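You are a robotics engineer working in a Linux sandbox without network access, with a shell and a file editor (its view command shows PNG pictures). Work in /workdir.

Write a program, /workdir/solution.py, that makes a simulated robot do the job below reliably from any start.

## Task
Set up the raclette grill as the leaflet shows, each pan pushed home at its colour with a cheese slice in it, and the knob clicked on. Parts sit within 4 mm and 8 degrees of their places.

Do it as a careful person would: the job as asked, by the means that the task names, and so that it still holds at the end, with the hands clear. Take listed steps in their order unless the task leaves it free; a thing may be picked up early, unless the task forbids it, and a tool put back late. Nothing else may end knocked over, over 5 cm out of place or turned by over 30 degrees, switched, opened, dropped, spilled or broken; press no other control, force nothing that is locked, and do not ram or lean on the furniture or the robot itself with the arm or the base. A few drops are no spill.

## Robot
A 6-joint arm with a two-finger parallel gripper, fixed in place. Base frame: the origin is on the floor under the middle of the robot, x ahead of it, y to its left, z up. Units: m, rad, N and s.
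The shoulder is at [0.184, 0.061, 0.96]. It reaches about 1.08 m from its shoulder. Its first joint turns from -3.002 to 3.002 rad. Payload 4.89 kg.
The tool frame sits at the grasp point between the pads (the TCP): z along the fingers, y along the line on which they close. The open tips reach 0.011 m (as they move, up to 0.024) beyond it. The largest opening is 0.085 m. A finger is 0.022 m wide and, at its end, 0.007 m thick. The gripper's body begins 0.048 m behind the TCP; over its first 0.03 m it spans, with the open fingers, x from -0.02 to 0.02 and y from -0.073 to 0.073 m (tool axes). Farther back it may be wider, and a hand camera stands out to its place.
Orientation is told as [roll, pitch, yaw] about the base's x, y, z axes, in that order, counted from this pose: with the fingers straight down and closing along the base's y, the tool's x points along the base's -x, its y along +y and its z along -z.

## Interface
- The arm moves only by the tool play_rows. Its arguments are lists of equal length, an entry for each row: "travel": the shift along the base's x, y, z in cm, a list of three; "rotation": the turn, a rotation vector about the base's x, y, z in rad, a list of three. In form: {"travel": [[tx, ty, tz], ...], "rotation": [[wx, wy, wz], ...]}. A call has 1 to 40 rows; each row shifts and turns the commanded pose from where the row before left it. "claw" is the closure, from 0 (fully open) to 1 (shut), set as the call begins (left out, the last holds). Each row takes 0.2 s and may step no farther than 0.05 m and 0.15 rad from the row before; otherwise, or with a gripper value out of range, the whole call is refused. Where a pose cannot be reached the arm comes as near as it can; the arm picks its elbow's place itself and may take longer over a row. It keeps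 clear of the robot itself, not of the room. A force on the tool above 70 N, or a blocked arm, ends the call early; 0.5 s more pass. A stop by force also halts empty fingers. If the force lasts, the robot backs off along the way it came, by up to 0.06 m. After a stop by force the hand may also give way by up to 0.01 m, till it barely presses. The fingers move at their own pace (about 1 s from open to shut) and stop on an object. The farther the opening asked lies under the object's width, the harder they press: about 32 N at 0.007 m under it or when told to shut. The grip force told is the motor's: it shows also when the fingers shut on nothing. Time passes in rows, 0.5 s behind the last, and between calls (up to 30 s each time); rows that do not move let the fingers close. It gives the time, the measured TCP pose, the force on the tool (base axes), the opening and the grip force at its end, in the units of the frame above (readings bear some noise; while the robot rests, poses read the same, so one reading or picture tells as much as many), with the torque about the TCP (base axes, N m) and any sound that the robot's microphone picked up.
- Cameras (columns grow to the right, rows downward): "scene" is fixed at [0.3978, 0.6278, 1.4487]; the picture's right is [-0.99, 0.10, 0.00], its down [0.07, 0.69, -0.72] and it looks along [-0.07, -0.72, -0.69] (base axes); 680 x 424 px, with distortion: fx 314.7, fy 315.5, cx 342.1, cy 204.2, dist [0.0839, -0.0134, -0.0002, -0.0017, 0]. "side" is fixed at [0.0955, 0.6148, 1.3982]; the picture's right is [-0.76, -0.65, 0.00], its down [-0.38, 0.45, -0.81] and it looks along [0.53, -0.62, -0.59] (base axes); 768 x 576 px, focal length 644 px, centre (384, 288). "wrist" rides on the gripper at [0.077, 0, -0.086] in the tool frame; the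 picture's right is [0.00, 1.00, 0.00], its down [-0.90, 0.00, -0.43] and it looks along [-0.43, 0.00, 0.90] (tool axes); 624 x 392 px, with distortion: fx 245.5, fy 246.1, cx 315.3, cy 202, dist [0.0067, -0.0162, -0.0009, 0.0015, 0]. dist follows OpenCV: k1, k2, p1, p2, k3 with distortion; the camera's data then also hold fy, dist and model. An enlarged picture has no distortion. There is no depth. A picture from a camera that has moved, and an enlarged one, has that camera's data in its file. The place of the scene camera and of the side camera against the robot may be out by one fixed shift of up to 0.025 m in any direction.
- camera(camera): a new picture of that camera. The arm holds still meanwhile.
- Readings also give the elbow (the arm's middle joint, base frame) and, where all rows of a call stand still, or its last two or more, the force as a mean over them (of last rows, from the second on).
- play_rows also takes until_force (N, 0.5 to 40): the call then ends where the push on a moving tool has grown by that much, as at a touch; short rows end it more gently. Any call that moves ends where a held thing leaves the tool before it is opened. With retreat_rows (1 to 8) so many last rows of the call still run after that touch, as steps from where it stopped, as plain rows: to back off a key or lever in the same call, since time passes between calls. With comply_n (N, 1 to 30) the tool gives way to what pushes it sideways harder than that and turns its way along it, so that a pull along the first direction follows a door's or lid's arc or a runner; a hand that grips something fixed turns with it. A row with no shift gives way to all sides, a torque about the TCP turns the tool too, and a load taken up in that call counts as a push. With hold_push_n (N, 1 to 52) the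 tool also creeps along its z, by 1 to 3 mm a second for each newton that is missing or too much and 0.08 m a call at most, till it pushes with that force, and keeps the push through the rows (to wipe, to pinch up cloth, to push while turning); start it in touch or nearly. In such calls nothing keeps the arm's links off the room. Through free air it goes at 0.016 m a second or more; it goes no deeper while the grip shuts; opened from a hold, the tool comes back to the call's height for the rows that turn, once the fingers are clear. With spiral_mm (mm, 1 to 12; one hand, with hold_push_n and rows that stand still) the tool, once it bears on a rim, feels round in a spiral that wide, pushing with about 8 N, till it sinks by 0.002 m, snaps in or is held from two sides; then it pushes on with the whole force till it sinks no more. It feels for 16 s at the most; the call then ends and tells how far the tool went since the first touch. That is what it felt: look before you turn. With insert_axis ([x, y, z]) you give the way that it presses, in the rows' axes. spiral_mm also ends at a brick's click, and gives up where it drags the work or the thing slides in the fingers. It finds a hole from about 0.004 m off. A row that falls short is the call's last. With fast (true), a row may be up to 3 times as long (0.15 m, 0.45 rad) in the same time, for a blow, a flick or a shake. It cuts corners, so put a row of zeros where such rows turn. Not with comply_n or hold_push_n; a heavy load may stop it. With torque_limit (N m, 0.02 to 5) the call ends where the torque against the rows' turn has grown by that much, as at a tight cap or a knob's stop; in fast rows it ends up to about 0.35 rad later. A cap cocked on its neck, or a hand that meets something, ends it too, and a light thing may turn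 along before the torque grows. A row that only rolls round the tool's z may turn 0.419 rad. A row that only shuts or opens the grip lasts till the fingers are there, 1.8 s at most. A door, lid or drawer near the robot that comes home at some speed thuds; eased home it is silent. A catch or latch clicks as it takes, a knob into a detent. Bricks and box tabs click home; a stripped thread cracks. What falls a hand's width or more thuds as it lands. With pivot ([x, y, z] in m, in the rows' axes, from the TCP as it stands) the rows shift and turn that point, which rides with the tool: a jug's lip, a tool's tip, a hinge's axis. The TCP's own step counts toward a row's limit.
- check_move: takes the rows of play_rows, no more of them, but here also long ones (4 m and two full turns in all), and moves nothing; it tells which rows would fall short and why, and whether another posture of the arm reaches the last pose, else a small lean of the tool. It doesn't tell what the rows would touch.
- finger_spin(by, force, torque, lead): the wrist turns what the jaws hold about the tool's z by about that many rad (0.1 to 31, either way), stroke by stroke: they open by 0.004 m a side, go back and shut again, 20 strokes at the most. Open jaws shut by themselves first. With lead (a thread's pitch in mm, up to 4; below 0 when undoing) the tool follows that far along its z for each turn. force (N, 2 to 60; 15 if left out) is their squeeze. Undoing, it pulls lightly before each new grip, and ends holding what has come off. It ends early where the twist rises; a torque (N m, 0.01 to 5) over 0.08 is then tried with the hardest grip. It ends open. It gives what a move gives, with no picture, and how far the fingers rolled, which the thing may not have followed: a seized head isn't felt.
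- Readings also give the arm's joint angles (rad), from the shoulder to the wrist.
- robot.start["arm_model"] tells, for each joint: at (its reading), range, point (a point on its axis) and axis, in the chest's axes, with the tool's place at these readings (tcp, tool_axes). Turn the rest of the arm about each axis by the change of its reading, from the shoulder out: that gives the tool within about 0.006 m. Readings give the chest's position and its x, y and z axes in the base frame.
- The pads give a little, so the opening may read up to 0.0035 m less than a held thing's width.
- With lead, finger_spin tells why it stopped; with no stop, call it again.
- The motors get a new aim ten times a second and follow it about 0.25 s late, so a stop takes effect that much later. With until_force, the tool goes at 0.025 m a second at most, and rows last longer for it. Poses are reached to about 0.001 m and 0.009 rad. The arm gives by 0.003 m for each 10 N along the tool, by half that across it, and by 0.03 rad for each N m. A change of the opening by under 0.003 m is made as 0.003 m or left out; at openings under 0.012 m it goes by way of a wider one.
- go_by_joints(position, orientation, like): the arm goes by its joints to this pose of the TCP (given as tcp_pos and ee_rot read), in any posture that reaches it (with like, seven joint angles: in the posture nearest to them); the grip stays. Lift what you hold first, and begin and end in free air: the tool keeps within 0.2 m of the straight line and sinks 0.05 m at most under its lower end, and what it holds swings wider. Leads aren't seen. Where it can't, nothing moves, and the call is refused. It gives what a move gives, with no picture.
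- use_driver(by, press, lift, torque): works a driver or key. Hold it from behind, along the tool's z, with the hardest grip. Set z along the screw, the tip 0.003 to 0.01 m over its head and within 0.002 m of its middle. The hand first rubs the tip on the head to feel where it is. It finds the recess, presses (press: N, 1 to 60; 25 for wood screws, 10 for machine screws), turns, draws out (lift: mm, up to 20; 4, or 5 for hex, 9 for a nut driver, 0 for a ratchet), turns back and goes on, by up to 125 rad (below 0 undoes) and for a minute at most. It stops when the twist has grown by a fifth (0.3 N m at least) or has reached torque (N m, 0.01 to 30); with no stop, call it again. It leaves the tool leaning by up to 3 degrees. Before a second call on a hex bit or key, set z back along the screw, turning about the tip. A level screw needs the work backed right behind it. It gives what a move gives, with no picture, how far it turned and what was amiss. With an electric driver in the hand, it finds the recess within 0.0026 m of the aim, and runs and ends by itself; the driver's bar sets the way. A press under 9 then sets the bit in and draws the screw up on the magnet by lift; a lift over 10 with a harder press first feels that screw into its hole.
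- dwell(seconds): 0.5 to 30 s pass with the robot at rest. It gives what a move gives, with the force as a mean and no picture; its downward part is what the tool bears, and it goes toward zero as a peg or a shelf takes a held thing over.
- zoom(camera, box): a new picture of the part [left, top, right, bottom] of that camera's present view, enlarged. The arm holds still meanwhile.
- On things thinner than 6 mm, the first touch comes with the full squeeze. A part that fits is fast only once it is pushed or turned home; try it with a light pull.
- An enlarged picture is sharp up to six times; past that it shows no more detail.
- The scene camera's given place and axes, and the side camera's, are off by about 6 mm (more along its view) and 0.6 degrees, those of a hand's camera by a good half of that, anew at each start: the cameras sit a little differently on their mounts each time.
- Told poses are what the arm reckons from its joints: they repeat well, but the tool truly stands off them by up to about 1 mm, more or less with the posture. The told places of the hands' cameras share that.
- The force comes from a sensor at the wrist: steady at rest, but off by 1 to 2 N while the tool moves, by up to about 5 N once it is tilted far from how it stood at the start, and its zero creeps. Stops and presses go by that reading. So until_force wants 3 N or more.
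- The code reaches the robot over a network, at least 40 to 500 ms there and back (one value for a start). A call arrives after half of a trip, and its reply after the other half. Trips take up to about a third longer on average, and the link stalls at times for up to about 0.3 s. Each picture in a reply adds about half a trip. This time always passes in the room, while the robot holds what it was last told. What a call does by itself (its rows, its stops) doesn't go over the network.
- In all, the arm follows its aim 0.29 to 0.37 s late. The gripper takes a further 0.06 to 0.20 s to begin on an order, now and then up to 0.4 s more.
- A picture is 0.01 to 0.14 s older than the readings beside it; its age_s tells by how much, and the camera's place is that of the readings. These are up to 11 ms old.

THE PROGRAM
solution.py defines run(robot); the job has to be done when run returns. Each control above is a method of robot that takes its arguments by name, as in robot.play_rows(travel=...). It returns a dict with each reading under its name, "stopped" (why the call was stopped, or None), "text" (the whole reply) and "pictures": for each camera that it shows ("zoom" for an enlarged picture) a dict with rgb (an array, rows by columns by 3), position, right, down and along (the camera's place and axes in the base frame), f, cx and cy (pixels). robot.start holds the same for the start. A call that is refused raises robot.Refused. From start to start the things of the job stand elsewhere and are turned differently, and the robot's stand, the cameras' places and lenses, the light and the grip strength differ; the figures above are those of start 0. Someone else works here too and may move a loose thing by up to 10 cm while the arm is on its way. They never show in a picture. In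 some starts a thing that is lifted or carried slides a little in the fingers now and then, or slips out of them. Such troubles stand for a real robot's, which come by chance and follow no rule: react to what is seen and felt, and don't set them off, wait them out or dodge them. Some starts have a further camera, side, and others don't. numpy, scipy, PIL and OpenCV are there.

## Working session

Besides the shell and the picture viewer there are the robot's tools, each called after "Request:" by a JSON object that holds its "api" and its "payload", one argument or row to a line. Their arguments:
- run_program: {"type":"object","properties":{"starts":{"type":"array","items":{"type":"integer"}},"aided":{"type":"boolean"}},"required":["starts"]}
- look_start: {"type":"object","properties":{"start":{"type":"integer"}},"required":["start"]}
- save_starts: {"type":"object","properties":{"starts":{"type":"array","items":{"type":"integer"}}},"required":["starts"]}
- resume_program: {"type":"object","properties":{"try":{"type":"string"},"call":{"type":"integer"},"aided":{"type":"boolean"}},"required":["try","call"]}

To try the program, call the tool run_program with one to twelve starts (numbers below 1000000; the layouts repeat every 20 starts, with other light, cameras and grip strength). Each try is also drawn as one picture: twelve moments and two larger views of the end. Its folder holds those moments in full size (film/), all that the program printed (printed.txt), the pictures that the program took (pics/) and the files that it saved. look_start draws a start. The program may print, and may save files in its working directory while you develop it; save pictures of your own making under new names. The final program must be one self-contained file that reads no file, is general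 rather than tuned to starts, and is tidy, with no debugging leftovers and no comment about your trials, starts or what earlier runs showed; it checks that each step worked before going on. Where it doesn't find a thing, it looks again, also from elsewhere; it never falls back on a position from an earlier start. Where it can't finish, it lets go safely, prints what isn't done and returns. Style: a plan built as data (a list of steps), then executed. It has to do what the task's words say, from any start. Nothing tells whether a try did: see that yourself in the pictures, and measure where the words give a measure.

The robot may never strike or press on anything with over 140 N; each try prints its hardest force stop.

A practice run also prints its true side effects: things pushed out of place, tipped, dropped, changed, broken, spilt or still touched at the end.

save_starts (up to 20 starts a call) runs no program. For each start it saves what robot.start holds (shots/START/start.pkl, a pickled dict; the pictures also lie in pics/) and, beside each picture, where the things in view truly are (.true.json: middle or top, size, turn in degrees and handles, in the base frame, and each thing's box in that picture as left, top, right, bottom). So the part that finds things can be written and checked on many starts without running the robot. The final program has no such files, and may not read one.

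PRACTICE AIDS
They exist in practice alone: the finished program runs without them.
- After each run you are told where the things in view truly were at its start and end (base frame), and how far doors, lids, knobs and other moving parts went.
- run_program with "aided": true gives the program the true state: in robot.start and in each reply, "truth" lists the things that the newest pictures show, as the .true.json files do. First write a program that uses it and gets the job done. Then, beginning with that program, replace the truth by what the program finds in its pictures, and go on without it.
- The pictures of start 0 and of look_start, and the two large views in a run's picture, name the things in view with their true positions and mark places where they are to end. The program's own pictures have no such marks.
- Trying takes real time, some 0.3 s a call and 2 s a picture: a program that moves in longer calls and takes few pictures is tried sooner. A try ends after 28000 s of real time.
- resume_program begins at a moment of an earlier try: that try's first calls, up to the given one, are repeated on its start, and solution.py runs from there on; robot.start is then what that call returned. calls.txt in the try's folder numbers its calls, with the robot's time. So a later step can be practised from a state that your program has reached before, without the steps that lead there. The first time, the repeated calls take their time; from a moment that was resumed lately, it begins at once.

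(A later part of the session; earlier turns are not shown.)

Request:
{"api": "run_program", "payload": {
  "starts": [180,181,182,183,184,185,186,187,188,189,190,191],
  "aided": false
}}

```text
start 180: the program ran to its end; ended at 1275 s after 718 calls; force stops 0; side effects: none; picture: runs/039_start180/film.png
truly, at the start (base frame, m): raclette grill middle [0.597, -0.009, 0.784], turned -89.0 degrees; red raclette pan middle [0.479, 0.275, 0.755], turned 0.0 degrees; yellow raclette pan middle [0.558, 0.275, 0.755], turned 0.0 degrees; green raclette pan middle [0.637, 0.275, 0.755], turned 0.0 degrees; blue raclette pan middle [0.716, 0.275, 0.755], turned 0.0 degrees; raclette slice middle [0.493, 0.397, 0.771], turned -90.0 degrees; raclette slice middle [0.703, 0.397, 0.771], turned -90.0 degrees; raclette slice middle [0.563, 0.397, 0.771], turned -90.0 degrees; raclette slice middle [0.633, 0.397, 0.771], turned -90.0 degrees; ribbed plate middle [0.648, -0.3, 0.76], turned -90.0 degrees; pancake plate middle [0.511, -0.3, 0.76], turned -90.0 degrees; cheese scraper middle [0.662, -0.423, 0.802], turned -90.0 degrees; cheese scraper middle [0.606, -0.423, 0.802], turned -90.0 degrees; cheese scraper middle [0.55, -0.423, 0.802], turned -90.0 degrees; cheese scraper middle [0.494, -0.423, 0.802], turned -90.0 degrees; heat knob middle [0.723, -0.42, 0.756], turned -90.0 degrees
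truly, at the end (base frame, m): raclette grill middle [0.597, -0.009, 0.784], turned -89.0 degrees; red raclette pan middle [0.559, 0.094, 0.769], turned -89.0 degrees; yellow raclette pan middle [0.56, 0.025, 0.769], turned -89.0 degrees; green raclette pan middle [0.563, -0.045, 0.769], turned -89.0 degrees; blue raclette pan middle [0.564, -0.114, 0.769], turned -89.0 degrees; raclette slice middle [0.599, -0.113, 0.768], turned -178.0 degrees; raclette slice middle [0.593, 0.095, 0.768], turned -179.0 degrees; raclette slice middle [0.598, -0.045, 0.768], turned -180.0 degrees; raclette slice middle [0.595, 0.025, 0.768], turned -90.0 degrees; ribbed plate middle [0.596, 0.061, 0.828], turned -89.0 degrees; pancake plate middle [0.599, -0.079, 0.828], turned -89.0 degrees; cheese scraper middle [0.552, 0.145, 0.836], turned 1.0 degrees; cheese scraper middle [0.579, 0.146, 0.836], turned 1.0 degrees; cheese scraper middle [0.606, 0.146, 0.836], turned 1.0 degrees; cheese scraper middle [0.633, 0.148, 0.836], turned 1.0 degrees; heat knob middle [0.585, -0.164, 0.829], turned -89.0 degrees
To lay a slice in the yellow pan: it slipped out of the fingers.
To set the ribbed plate on: it slipped out of the fingers.

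start 181: the program ran to its end; ended at 1360 s after 632 calls; force stops 0; side effects: none; picture: runs/039_start181/film.png
truly, at the start (base frame, m): raclette grill middle [0.468, 0.044, 0.784], turned -88.0 degrees; red raclette pan middle [0.379, 0.325, 0.755], turned 0.0 degrees; yellow raclette pan middle [0.458, 0.325, 0.755], turned 0.0 degrees; green raclette pan middle [0.537, 0.325, 0.755], turned 0.0 degrees; blue raclette pan middle [0.616, 0.325, 0.755], turned 0.0 degrees; raclette slice middle [0.393, 0.447, 0.771], turned -90.0 degrees; raclette slice middle [0.603, 0.447, 0.771], turned -90.0 degrees; raclette slice middle [0.463, 0.447, 0.771], turned -90.0 degrees; raclette slice middle [0.533, 0.447, 0.771], turned -90.0 degrees; ribbed plate middle [0.548, -0.25, 0.76], turned -90.0 degrees; pancake plate middle [0.411, -0.25, 0.76], turned -90.0 degrees; cheese scraper middle [0.562, -0.373, 0.802], turned -90.0 degrees; cheese scraper middle [0.506, -0.373, 0.802], turned -90.0 degrees; cheese scraper middle [0.45, -0.373, 0.802], turned -90.0 degrees; cheese scraper middle [0.394, -0.373, 0.802], turned -90.0 degrees; heat knob middle [0.623, -0.37, 0.756], turned -90.0 degrees
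truly, at the end (base frame, m): raclette grill middle [0.468, 0.044, 0.784], turned -88.0 degrees; red raclette pan middle [0.429, 0.146, 0.769], turned -88.0 degrees; yellow raclette pan middle [0.431, 0.077, 0.769], turned -88.0 degrees; green raclette pan middle [0.434, 0.008, 0.769], turned -88.0 degrees; blue raclette pan middle [0.437, -0.062, 0.769], turned -88.0 degrees; raclette slice middle [0.471, -0.061, 0.768], turned -178.0 degrees; raclette slice middle [0.464, 0.147, 0.768], turned -178.0 degrees; raclette slice middle [0.47, 0.01, 0.768], turned -178.0 degrees; raclette slice middle [0.466, 0.078, 0.768], turned -179.0 degrees; ribbed plate middle [0.466, 0.114, 0.828], turned -88.0 degrees; pancake plate middle [0.471, -0.025, 0.828], turned -88.0 degrees; cheese scraper middle [0.42, 0.198, 0.836], turned 2.0 degrees; cheese scraper middle [0.447, 0.199, 0.836], turned 2.0 degrees; cheese scraper middle [0.474, 0.199, 0.836], turned 2.0 degrees; cheese scraper middle [0.501, 0.201, 0.836], turned 2.0 degrees; heat knob middle [0.459, -0.111, 0.829], turned -87.0 degrees

start 182: the program ran to its end; ended at 1620 s after 759 calls; force stops 0; side effects: none; picture: runs/039_start182/film.png
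truly, at the start (base frame, m): raclette grill middle [0.481, 0.147, 0.784], turned -89.0 degrees; red raclette pan middle [0.379, 0.425, 0.755], turned 0.0 degrees; yellow raclette pan middle [0.458, 0.425, 0.755], turned 0.0 degrees; green raclette pan middle [0.537, 0.425, 0.755], turned 0.0 degrees; blue raclette pan middle [0.616, 0.425, 0.755], turned 0.0 degrees; raclette slice middle [0.393, 0.547, 0.771], turned -90.0 degrees; raclette slice middle [0.603, 0.547, 0.771], turned -90.0 degrees; raclette slice middle [0.463, 0.547, 0.771], turned -90.0 degrees; raclette slice middle [0.533, 0.547, 0.771], turned -90.0 degrees; ribbed plate middle [0.548, -0.15, 0.76], turned -90.0 degrees; pancake plate middle [0.411, -0.15, 0.76], turned -90.0 degrees; cheese scraper middle [0.562, -0.273, 0.802], turned -90.0 degrees; cheese scraper middle [0.506, -0.273, 0.802], turned -90.0 degrees; cheese scraper middle [0.45, -0.273, 0.802], turned -90.0 degrees; cheese scraper middle [0.394, -0.273, 0.802], turned -90.0 degrees; heat knob middle [0.623, -0.27, 0.756], turned -90.0 degrees
truly, at the end (base frame, m): raclette grill middle [0.415, 0.129, 0.784], turned -91.0 degrees; red raclette pan middle [0.383, 0.234, 0.769], turned -91.0 degrees; yellow raclette pan middle [0.381, 0.165, 0.769], turned -91.0 degrees; green raclette pan middle [0.379, 0.096, 0.769], turned -91.0 degrees; blue raclette pan middle [0.378, 0.026, 0.769], turned -91.0 degrees; raclette slice middle [0.413, 0.025, 0.768], turned 179.0 degrees; raclette slice middle [0.419, 0.235, 0.768], turned -180.0 degrees; raclette slice middle [0.413, 0.095, 0.768], turned 178.0 degrees; raclette slice middle [0.416, 0.163, 0.768], turned 179.0 degrees; ribbed plate middle [0.417, 0.2, 0.828],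 turned -91.0 degrees; pancake plate middle [0.415, 0.059, 0.828], turned -91.0 degrees; cheese scraper middle [0.378, 0.284, 0.836], turned -1.0 degrees; cheese scraper middle [0.405, 0.284, 0.836], turned -1.0 degrees; cheese scraper middle [0.432, 0.284, 0.836], turned -1.0 degrees; cheese scraper middle [0.459, 0.284, 0.836], turned -1.0 degrees; heat knob middle [0.398, -0.025, 0.829], turned -90.0 degrees
To set the pancake plate on: it slipped out of the fingers.

start 183: the program ran to its end; ended at 1414 s after 706 calls; force stops 0; side effects: none; picture: runs/039_start183/film.png
truly, at the start (base frame, m): raclette grill middle [0.503, 0.04, 0.784], turned -90.0 degrees; red raclette pan middle [0.379, 0.325, 0.755], turned 0.0 degrees; yellow raclette pan middle [0.458, 0.325, 0.755], turned 0.0 degrees; green raclette pan middle [0.537, 0.325, 0.755], turned 0.0 degrees; blue raclette pan middle [0.616, 0.325, 0.755], turned 0.0 degrees; raclette slice middle [0.393, 0.447, 0.771], turned -90.0 degrees; raclette slice middle [0.603, 0.447, 0.771], turned -90.0 degrees; raclette slice middle [0.463, 0.447, 0.771], turned -90.0 degrees; raclette slice middle [0.533, 0.447, 0.771], turned -90.0 degrees; ribbed plate middle [0.548, -0.25, 0.76], turned -90.0 degrees; pancake plate middle [0.409, -0.234, 0.76], turned -176.0 degrees; cheese scraper middle [0.562, -0.373, 0.802], turned -90.0 degrees; cheese scraper middle [0.506, -0.373, 0.802], turned -90.0 degrees; cheese scraper middle [0.45, -0.373, 0.802], turned -90.0 degrees; cheese scraper middle [0.394, -0.373, 0.802], turned -90.0 degrees; heat knob middle [0.623, -0.37, 0.756], turned -90.0 degrees
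truly, at the end (base frame, m): raclette grill middle [0.503, 0.04, 0.784], turned -90.0 degrees; red raclette pan middle [0.467, 0.144, 0.769], turned -90.0 degrees; yellow raclette pan middle [0.468, 0.075, 0.769], turned -90.0 degrees; green raclette pan middle [0.467, 0.006, 0.769], turned -90.0 degrees; blue raclette pan middle [0.467, -0.064, 0.769], turned -90.0 degrees; raclette slice middle [0.501, -0.063, 0.768], turned 179.0 degrees; raclette slice middle [0.502, 0.144, 0.768], turned -90.0 degrees; raclette slice middle [0.502, 0.006, 0.768], turned -180.0 degrees; raclette slice middle [0.503, 0.075, 0.768], turned -180.0 degrees; ribbed plate middle [0.504, 0.11, 0.828], turned -90.0 degrees; pancake plate middle [0.504, -0.03, 0.828], turned -90.0 degrees; cheese scraper middle [0.463, 0.194, 0.836], turned 0.0 degrees; cheese scraper middle [0.489, 0.194, 0.836], turned 0.0 degrees; cheese scraper middle [0.516, 0.196, 0.836], turned 0.0 degrees; cheese scraper middle [0.543, 0.195, 0.836], turned 0.0 degrees; heat knob middle [0.488, -0.115, 0.829], turned -90.0 degrees
To lay a slice in the red pan: the red pan is not where it was.

start 184: the program ran to its end; ended at 1215 s after 634 calls; force stops 0; side effects: none; picture: runs/039_start184/film.png
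truly, at the start (base frame, m): raclette grill middle [0.617, 0.047, 0.784], turned -85.0 degrees; red raclette pan middle [0.53, 0.325, 0.755], turned 0.0 degrees; yellow raclette pan middle [0.609, 0.325, 0.755], turned 0.0 degrees; green raclette pan middle [0.688, 0.324, 0.755], turned 0.0 degrees; blue raclette pan middle [0.767, 0.324, 0.755], turned 0.0 degrees; raclette slice middle [0.543, 0.447, 0.771], turned -90.0 degrees; raclette slice middle [0.753, 0.447, 0.771], turned -90.0 degrees; raclette slice middle [0.613, 0.447, 0.771], turned -90.0 degrees; raclette slice middle [0.683, 0.447, 0.771], turned -90.0 degrees; ribbed plate middle [0.716, -0.288, 0.76], turned 11.0 degrees; pancake plate middle [0.558, -0.261, 0.76], turned -89.0 degrees; cheese scraper middle [0.712, -0.38, 0.802], turned -89.0 degrees; cheese scraper middle [0.656, -0.382, 0.802], turned -89.0 degrees; cheese scraper middle [0.6, -0.383, 0.802], turned -89.0 degrees; cheese scraper middle [0.544, -0.384, 0.802], turned -89.0 degrees; heat knob middle [0.773, -0.376, 0.756], turned -89.0 degrees
truly, at the end (base frame, m): raclette grill middle [0.617, 0.047, 0.784], turned -85.0 degrees; red raclette pan middle [0.572, 0.147, 0.769], turned -85.0 degrees; yellow raclette pan middle [0.578, 0.079, 0.769], turned -85.0 degrees; green raclette pan middle [0.584, 0.009, 0.769], turned -85.0 degrees; blue raclette pan middle [0.591, -0.059, 0.769], turned -85.0 degrees; raclette slice middle [0.627, -0.057, 0.768], turned -85.0 degrees; raclette slice middle [0.607, 0.151, 0.768], turned -174.0 degrees; raclette slice middle [0.62, 0.013, 0.768], turned -173.0 degrees; raclette slice middle [0.613, 0.082, 0.768], turned -176.0 degrees; ribbed plate middle [0.611, 0.118, 0.828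], turned -85.0 degrees; pancake plate middle [0.624, -0.022, 0.828], turned -85.0 degrees; cheese scraper middle [0.562, 0.197, 0.836], turned 5.0 degrees; cheese scraper middle [0.589, 0.202, 0.836], turned 5.0 degrees; cheese scraper middle [0.615, 0.204, 0.836], turned 5.0 degrees; cheese scraper middle [0.642, 0.204, 0.836], turned 5.0 degrees; heat knob middle [0.616, -0.109, 0.829], turned -85.0 degrees

start 185: the program ran to its end; ended at 1150 s after 658 calls; force stops 0; side effects: none; picture: runs/039_start185/film.png
truly, at the start (base frame, m): raclette grill middle [0.647, 0.098, 0.784], turned -91.0 degrees; red raclette pan middle [0.53, 0.375, 0.755], turned 0.0 degrees; yellow raclette pan middle [0.609, 0.375, 0.755], turned 0.0 degrees; green raclette pan middle [0.688, 0.374, 0.755], turned 0.0 degrees; blue raclette pan middle [0.767, 0.374, 0.755], turned 0.0 degrees; raclette slice middle [0.543, 0.497, 0.771], turned -90.0 degrees; raclette slice middle [0.753, 0.497, 0.771], turned -90.0 degrees; raclette slice middle [0.613, 0.497, 0.771], turned -90.0 degrees; raclette slice middle [0.683, 0.497, 0.771], turned -90.0 degrees; ribbed plate middle [0.697, -0.201, 0.76], turned -89.0 degrees; pancake plate middle [0.56, -0.202, 0.76], turned -89.0 degrees; cheese scraper middle [0.712, -0.324, 0.802], turned -89.0 degrees; cheese scraper middle [0.656, -0.324, 0.802], turned -89.0 degrees; cheese scraper middle [0.6, -0.325, 0.802], turned -89.0 degrees; cheese scraper middle [0.544, -0.325, 0.802], turned -89.0 degrees; heat knob middle [0.773, -0.32, 0.756], turned -89.0 degrees
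truly, at the end (base frame, m): raclette grill middle [0.575, 0.071, 0.784], turned -89.0 degrees; red raclette pan middle [0.536, 0.175, 0.769], turned -89.0 degrees; yellow raclette pan middle [0.538, 0.106, 0.769], turned -89.0 degrees; green raclette pan middle [0.538, 0.037, 0.769], turned -89.0 degrees; blue raclette pan middle [0.539, -0.033, 0.769], turned -89.0 degrees; raclette slice middle [0.574, -0.033, 0.768], turned -89.0 degrees; raclette slice middle [0.573, 0.176, 0.768], turned -178.0 degrees; raclette slice middle [0.574, 0.038, 0.768], turned -179.0 degrees; raclette slice middle [0.574, 0.107, 0.768], turned -179.0 degrees; ribbed plate middle [0.574, 0.142, 0.828], turned -89.0 degrees; pancake plate middle [0.577, 0.001, 0.828], turned -89.0 degrees; cheese scraper middle [0.531, 0.224, 0.836], turned 1.0 degrees; cheese scraper middle [0.558, 0.225, 0.836], turned 1.0 degrees; cheese scraper middle [0.585, 0.227, 0.836], turned 1.0 degrees; cheese scraper middle [0.613, 0.228, 0.836], turned 1.0 degrees; heat knob middle [0.562, -0.084, 0.829], turned -90.0 degrees

start 186: the program ran to its end; ended at 1373 s after 674 calls; force stops 0; side effects: none; picture: runs/039_start186/film.png
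truly, at the start (base frame, m): raclette grill middle [0.676, 0.043, 0.784], turned -89.0 degrees; red raclette pan middle [0.579, 0.325, 0.755], turned 0.0 degrees; yellow raclette pan middle [0.658, 0.325, 0.755], turned 0.0 degrees; green raclette pan middle [0.737, 0.325, 0.755], turned 0.0 degrees; blue raclette pan middle [0.816, 0.325, 0.755], turned 0.0 degrees; raclette slice middle [0.593, 0.447, 0.771], turned -90.0 degrees; raclette slice middle [0.803, 0.447, 0.771], turned -90.0 degrees; raclette slice middle [0.663, 0.447, 0.771], turned -90.0 degrees; raclette slice middle [0.733, 0.447, 0.771], turned -90.0 degrees; ribbed plate middle [0.748, -0.25, 0.76], turned -90.0 degrees; pancake plate middle [0.611, -0.25, 0.76], turned -90.0 degrees; cheese scraper middle [0.762, -0.373, 0.802], turned -90.0 degrees; cheese scraper middle [0.706, -0.373, 0.802], turned -90.0 degrees; cheese scraper middle [0.65, -0.373, 0.802], turned -90.0 degrees; cheese scraper middle [0.594, -0.373, 0.802], turned -90.0 degrees; heat knob middle [0.823, -0.37, 0.756], turned -90.0 degrees
truly, at the end (base frame, m): raclette grill middle [0.676, 0.043, 0.784], turned -89.0 degrees; red raclette pan middle [0.639, 0.147, 0.769], turned -89.0 degrees; yellow raclette pan middle [0.639, 0.077, 0.769], turned -89.0 degrees; green raclette pan middle [0.641, 0.009, 0.769], turned -89.0 degrees; blue raclette pan middle [0.642, -0.06, 0.769], turned -89.0 degrees; raclette slice middle [0.677, -0.06, 0.768], turned 91.0 degrees; raclette slice middle [0.673, 0.147, 0.768], turned -89.0 degrees; raclette slice middle [0.676, 0.009, 0.768], turned -89.0 degrees; raclette slice middle [0.675, 0.077, 0.768], turned -177.0 degrees; ribbed plate middle [0.675, 0.114, 0.828],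 turned -89.0 degrees; pancake plate middle [0.678, -0.027, 0.828], turned -89.0 degrees; cheese scraper middle [0.633, 0.197, 0.836], turned 1.0 degrees; cheese scraper middle [0.659, 0.198, 0.836], turned 1.0 degrees; cheese scraper middle [0.686, 0.199, 0.836], turned 1.0 degrees; cheese scraper middle [0.713, 0.2, 0.836], turned 1.0 degrees; heat knob middle [0.664, -0.112, 0.829], turned -89.0 degrees
To lay a slice in the red pan: it slipped out of the fingers.

start 187: the program ran to its end; ended at 1247 s after 633 calls; force stops 0; side effects: none; picture: runs/039_start187/film.png
truly, at the start (base frame, m): raclette grill middle [0.553, 0.19, 0.784], turned -90.0 degrees; red raclette pan middle [0.428, 0.461, 0.755], turned 0.0 degrees; yellow raclette pan middle [0.507, 0.461, 0.755], turned 0.0 degrees; green raclette pan middle [0.586, 0.462, 0.755], turned 0.0 degrees; blue raclette pan middle [0.665, 0.462, 0.755], turned 0.0 degrees; raclette slice middle [0.441, 0.583, 0.771], turned -90.0 degrees; raclette slice middle [0.651, 0.584, 0.771], turned -90.0 degrees; raclette slice middle [0.511, 0.584, 0.771], turned -90.0 degrees; raclette slice middle [0.581, 0.584, 0.771], turned -90.0 degrees; ribbed plate middle [0.593, -0.112, 0.76], turned -88.0 degrees; pancake plate middle [0.456, -0.117, 0.76], turned -88.0 degrees; cheese scraper middle [0.612, -0.234, 0.802], turned -88.0 degrees; cheese scraper middle [0.556, -0.236, 0.802], turned -88.0 degrees; cheese scraper middle [0.5, -0.239, 0.802], turned -88.0 degrees; cheese scraper middle [0.444, -0.241, 0.802], turned -88.0 degrees; heat knob middle [0.677, -0.243, 0.756], turned -2.0 degrees
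truly, at the end (base frame, m): raclette grill middle [0.553, 0.19, 0.784], turned -90.0 degrees; red raclette pan middle [0.518, 0.294, 0.769], turned -90.0 degrees; yellow raclette pan middle [0.516, 0.225, 0.769], turned -90.0 degrees; green raclette pan middle [0.517, 0.156, 0.769], turned -90.0 degrees; blue raclette pan middle [0.517, 0.087, 0.769], turned -90.0 degrees; raclette slice middle [0.553, 0.087, 0.768], turned -90.0 degrees; raclette slice middle [0.553, 0.294, 0.768], turned 179.0 degrees; raclette slice middle [0.553, 0.157, 0.768], turned -180.0 degrees; raclette slice middle [0.551, 0.224, 0.768], turned 179.0 degrees; ribbed plate middle [0.554, 0.26, 0.828], turned -90.0 degrees; pancake plate middle [0.554, 0.119, 0.828], turned -90.0 degrees; cheese scraper middle [0.512, 0.345, 0.836], turned 0.0 degrees; cheese scraper middle [0.539, 0.345, 0.836], turned 0.0 degrees; cheese scraper middle [0.567, 0.344, 0.836], turned 0.0 degrees; cheese scraper middle [0.594, 0.344, 0.836], turned 0.0 degrees; heat knob middle [0.538, 0.035, 0.829], turned -6.0 degrees

start 188: the program ran to its end; ended at 1384 s after 634 calls; force stops 0; side effects: none; picture: runs/039_start188/film.png
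truly, at the start (base frame, m): raclette grill middle [0.551, 0.196, 0.784], turned -84.0 degrees; red raclette pan middle [0.48, 0.475, 0.755], turned 0.0 degrees; yellow raclette pan middle [0.559, 0.475, 0.755], turned 0.0 degrees; green raclette pan middle [0.638, 0.474, 0.755], turned 0.0 degrees; blue raclette pan middle [0.717, 0.474, 0.755], turned 0.0 degrees; raclette slice middle [0.493, 0.597, 0.771], turned -90.0 degrees; raclette slice middle [0.703, 0.597, 0.771], turned -90.0 degrees; raclette slice middle [0.563, 0.597, 0.771], turned -90.0 degrees; raclette slice middle [0.633, 0.597, 0.771], turned -90.0 degrees; ribbed plate middle [0.648, -0.1, 0.76], turned -90.0 degrees; pancake plate middle [0.511, -0.1, 0.76], turned -90.0 degrees; cheese scraper middle [0.662, -0.223, 0.802], turned -90.0 degrees; cheese scraper middle [0.606, -0.223, 0.802], turned -90.0 degrees; cheese scraper middle [0.55, -0.223, 0.802], turned -90.0 degrees; cheese scraper middle [0.494, -0.223, 0.802], turned -90.0 degrees; heat knob middle [0.723, -0.22, 0.756], turned -90.0 degrees
truly, at the end (base frame, m): raclette grill middle [0.551, 0.196, 0.784], turned -84.0 degrees; red raclette pan middle [0.505, 0.296, 0.769], turned -84.0 degrees; yellow raclette pan middle [0.512, 0.227, 0.769], turned -84.0 degrees; green raclette pan middle [0.519, 0.159, 0.769], turned -84.0 degrees; blue raclette pan middle [0.527, 0.09, 0.769], turned -84.0 degrees; raclette slice middle [0.562, 0.094, 0.768], turned 95.0 degrees; raclette slice middle [0.54, 0.3, 0.768], turned -173.0 degrees; raclette slice middle [0.555, 0.163, 0.768], turned -175.0 degrees; raclette slice middle [0.547, 0.232, 0.768], turned -174.0 degrees; ribbed plate middle [0.544, 0.266, 0.828], turned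 -84.0 degrees; pancake plate middle [0.559, 0.127, 0.828], turned -84.0 degrees; cheese scraper middle [0.494, 0.346, 0.836], turned 6.0 degrees; cheese scraper middle [0.521, 0.349, 0.836], turned 6.0 degrees; cheese scraper middle [0.548, 0.352, 0.836], turned 6.0 degrees; cheese scraper middle [0.575, 0.356, 0.836], turned 6.0 degrees; heat knob middle [0.553, 0.04, 0.829], turned -84.0 degrees

start 189: the program ran to its end; ended at 1131 s after 632 calls; force stops 0; side effects: none; picture: runs/039_start189/film.png
truly, at the start (base frame, m): raclette grill middle [0.503, 0.04, 0.784], turned -90.0 degrees; red raclette pan middle [0.379, 0.325, 0.755], turned 0.0 degrees; yellow raclette pan middle [0.458, 0.325, 0.755], turned 0.0 degrees; green raclette pan middle [0.537, 0.325, 0.755], turned 0.0 degrees; blue raclette pan middle [0.616, 0.325, 0.755], turned 0.0 degrees; raclette slice middle [0.393, 0.447, 0.771], turned -90.0 degrees; raclette slice middle [0.603, 0.447, 0.771], turned -90.0 degrees; raclette slice middle [0.463, 0.447, 0.771], turned -90.0 degrees; raclette slice middle [0.533, 0.447, 0.771], turned -90.0 degrees; ribbed plate middle [0.548, -0.25, 0.76], turned -90.0 degrees; pancake plate middle [0.411, -0.25, 0.76], turned -90.0 degrees; cheese scraper middle [0.562, -0.373, 0.802], turned -90.0 degrees; cheese scraper middle [0.506, -0.373, 0.802], turned -90.0 degrees; cheese scraper middle [0.45, -0.373, 0.802], turned -90.0 degrees; cheese scraper middle [0.394, -0.373, 0.802], turned -90.0 degrees; heat knob middle [0.623, -0.37, 0.756], turned -90.0 degrees
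truly, at the end (base frame, m): raclette grill middle [0.503, 0.04, 0.784], turned -90.0 degrees; red raclette pan middle [0.467, 0.145, 0.769], turned -90.0 degrees; yellow raclette pan middle [0.466, 0.075, 0.769], turned -90.0 degrees; green raclette pan middle [0.466, 0.006, 0.769], turned -90.0 degrees; blue raclette pan middle [0.466, -0.063, 0.769], turned -90.0 degrees; raclette slice middle [0.5, -0.063, 0.768], turned 179.0 degrees; raclette slice middle [0.502, 0.144, 0.768], turned -179.0 degrees; raclette slice middle [0.501, 0.007, 0.768], turned 180.0 degrees; raclette slice middle [0.5, 0.077, 0.768], turned -180.0 degrees; ribbed plate middle [0.504, 0.11, 0.828], turned -90.0 degrees; pancake plate middle [0.504, -0.03, 0.828], turned -90.0 degrees; cheese scraper middle [0.464, 0.194, 0.836], turned 0.0 degrees; cheese scraper middle [0.489, 0.194, 0.836], turned 0.0 degrees; cheese scraper middle [0.517, 0.194, 0.836], turned 0.0 degrees; cheese scraper middle [0.543, 0.196, 0.836], turned 0.0 degrees; heat knob middle [0.488, -0.115, 0.829], turned -90.0 degrees

start 190: the program ran to its end; ended at 1212 s after 630 calls; force stops 0; side effects: none; picture: runs/039_start190/film.png
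truly, at the start (base frame, m): raclette grill middle [0.581, 0.044, 0.784], turned -91.0 degrees; red raclette pan middle [0.479, 0.325, 0.755], turned 0.0 degrees; yellow raclette pan middle [0.558, 0.325, 0.755], turned 0.0 degrees; green raclette pan middle [0.637, 0.325, 0.755], turned 0.0 degrees; blue raclette pan middle [0.716, 0.325, 0.755], turned 0.0 degrees; raclette slice middle [0.493, 0.447, 0.771], turned -90.0 degrees; raclette slice middle [0.703, 0.447, 0.771], turned -90.0 degrees; raclette slice middle [0.563, 0.447, 0.771], turned -90.0 degrees; raclette slice middle [0.633, 0.447, 0.771], turned -90.0 degrees; ribbed plate middle [0.648, -0.25, 0.76], turned -90.0 degrees; pancake plate middle [0.511, -0.25, 0.76], turned -90.0 degrees; cheese scraper middle [0.662, -0.373, 0.802], turned -90.0 degrees; cheese scraper middle [0.606, -0.373, 0.802], turned -90.0 degrees; cheese scraper middle [0.55, -0.373, 0.802], turned -90.0 degrees; cheese scraper middle [0.494, -0.373, 0.802], turned -90.0 degrees; heat knob middle [0.723, -0.37, 0.756], turned -90.0 degrees
truly, at the end (base frame, m): raclette grill middle [0.581, 0.044, 0.784], turned -91.0 degrees; red raclette pan middle [0.547, 0.148, 0.769], turned -90.0 degrees; yellow raclette pan middle [0.545, 0.078, 0.769], turned -91.0 degrees; green raclette pan middle [0.545, 0.009, 0.769], turned -90.0 degrees; blue raclette pan middle [0.545, -0.059, 0.769], turned -90.0 degrees; raclette slice middle [0.58, -0.059, 0.768], turned -180.0 degrees; raclette slice middle [0.582, 0.147, 0.768], turned 180.0 degrees; raclette slice middle [0.58, 0.009, 0.768], turned -179.0 degrees; raclette slice middle [0.581, 0.076, 0.768], turned 179.0 degrees; ribbed plate middle [0.583, 0.114, 0.828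], turned -91.0 degrees; pancake plate middle [0.581, -0.027, 0.828], turned -91.0 degrees; cheese scraper middle [0.543, 0.2, 0.836], turned -1.0 degrees; cheese scraper middle [0.569, 0.198, 0.836], turned -1.0 degrees; cheese scraper middle [0.596, 0.198, 0.836], turned -1.0 degrees; cheese scraper middle [0.624, 0.197, 0.836], turned -1.0 degrees; heat knob middle [0.565, -0.111, 0.829], turned -91.0 degrees

start 191: the program ran to its end; ended at 1314 s after 775 calls; force stops 0; side effects: none; picture: runs/039_start191/film.png
truly, at the start (base frame, m): raclette grill middle [0.653, 0.09, 0.784], turned -90.0 degrees; red raclette pan middle [0.52, 0.381, 0.755], turned -3.0 degrees; yellow raclette pan middle [0.599, 0.377, 0.755], turned -3.0 degrees; green raclette pan middle [0.678, 0.372, 0.755], turned -3.0 degrees; blue raclette pan middle [0.756, 0.368, 0.755], turned -3.0 degrees; raclette slice middle [0.54, 0.502, 0.771], turned -93.0 degrees; raclette slice middle [0.75, 0.491, 0.771], turned -93.0 degrees; raclette slice middle [0.61, 0.498, 0.771], turned -93.0 degrees; raclette slice middle [0.68, 0.495, 0.771], turned -93.0 degrees; ribbed plate middle [0.698, -0.2, 0.76], turned -90.0 degrees; pancake plate middle [0.561, -0.2, 0.76], turned -90.0 degrees; cheese scraper middle [0.712, -0.323, 0.802], turned -90.0 degrees; cheese scraper middle [0.656, -0.323, 0.802], turned -90.0 degrees; cheese scraper middle [0.6, -0.323, 0.802], turned -90.0 degrees; cheese scraper middle [0.544, -0.323, 0.802], turned -90.0 degrees; heat knob middle [0.773, -0.32, 0.756], turned -90.0 degrees
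truly, at the end (base frame, m): raclette grill middle [0.653, 0.09, 0.784], turned -90.0 degrees; red raclette pan middle [0.617, 0.195, 0.769], turned -90.0 degrees; yellow raclette pan middle [0.616, 0.125, 0.769], turned -90.0 degrees; green raclette pan middle [0.617, 0.056, 0.769], turned -90.0 degrees; blue raclette pan middle [0.617, -0.013, 0.769], turned -90.0 degrees; raclette slice middle [0.652, -0.013, 0.768], turned -90.0 degrees; raclette slice middle [0.652, 0.194, 0.768], turned 179.0 degrees; raclette slice middle [0.652, 0.056, 0.768], turned -179.0 degrees; raclette slice middle [0.652, 0.125, 0.768], turned -180.0 degrees; ribbed plate middle [0.654, 0.16, 0.828], turned -90.0 degrees; pancake plate middle [0.654, 0.019, 0.828], turned -90.0 degrees; cheese scraper middle [0.613, 0.243, 0.836], turned 0.0 degrees; cheese scraper middle [0.639, 0.244, 0.836], turned -1.0 degrees; cheese scraper middle [0.668, 0.243, 0.836], turned 0.0 degrees; cheese scraper middle [0.694, 0.245, 0.836], turned 0.0 degrees; heat knob middle [0.638, -0.065, 0.829], turned -89.0 degrees
To set the ribbed plate on: it slipped out of the fingers.
To set the pancake plate on: the pancake plate does not go in.
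```

```bash
cd /workdir && ls runs/039_start191 && cat runs/039_start191/printed.txt && ls v | head -80
```

```text
calls.txt
film
film.png
pics
printed.txt
solution.py
To set the ribbed plate on: it slipped out of the fingers.
To set the pancake plate on: the pancake plate does not go in.
a.png
b.png
leaf.png
m.png
m2.png
scene_all.png
side_all.png
wrist_all.png
```

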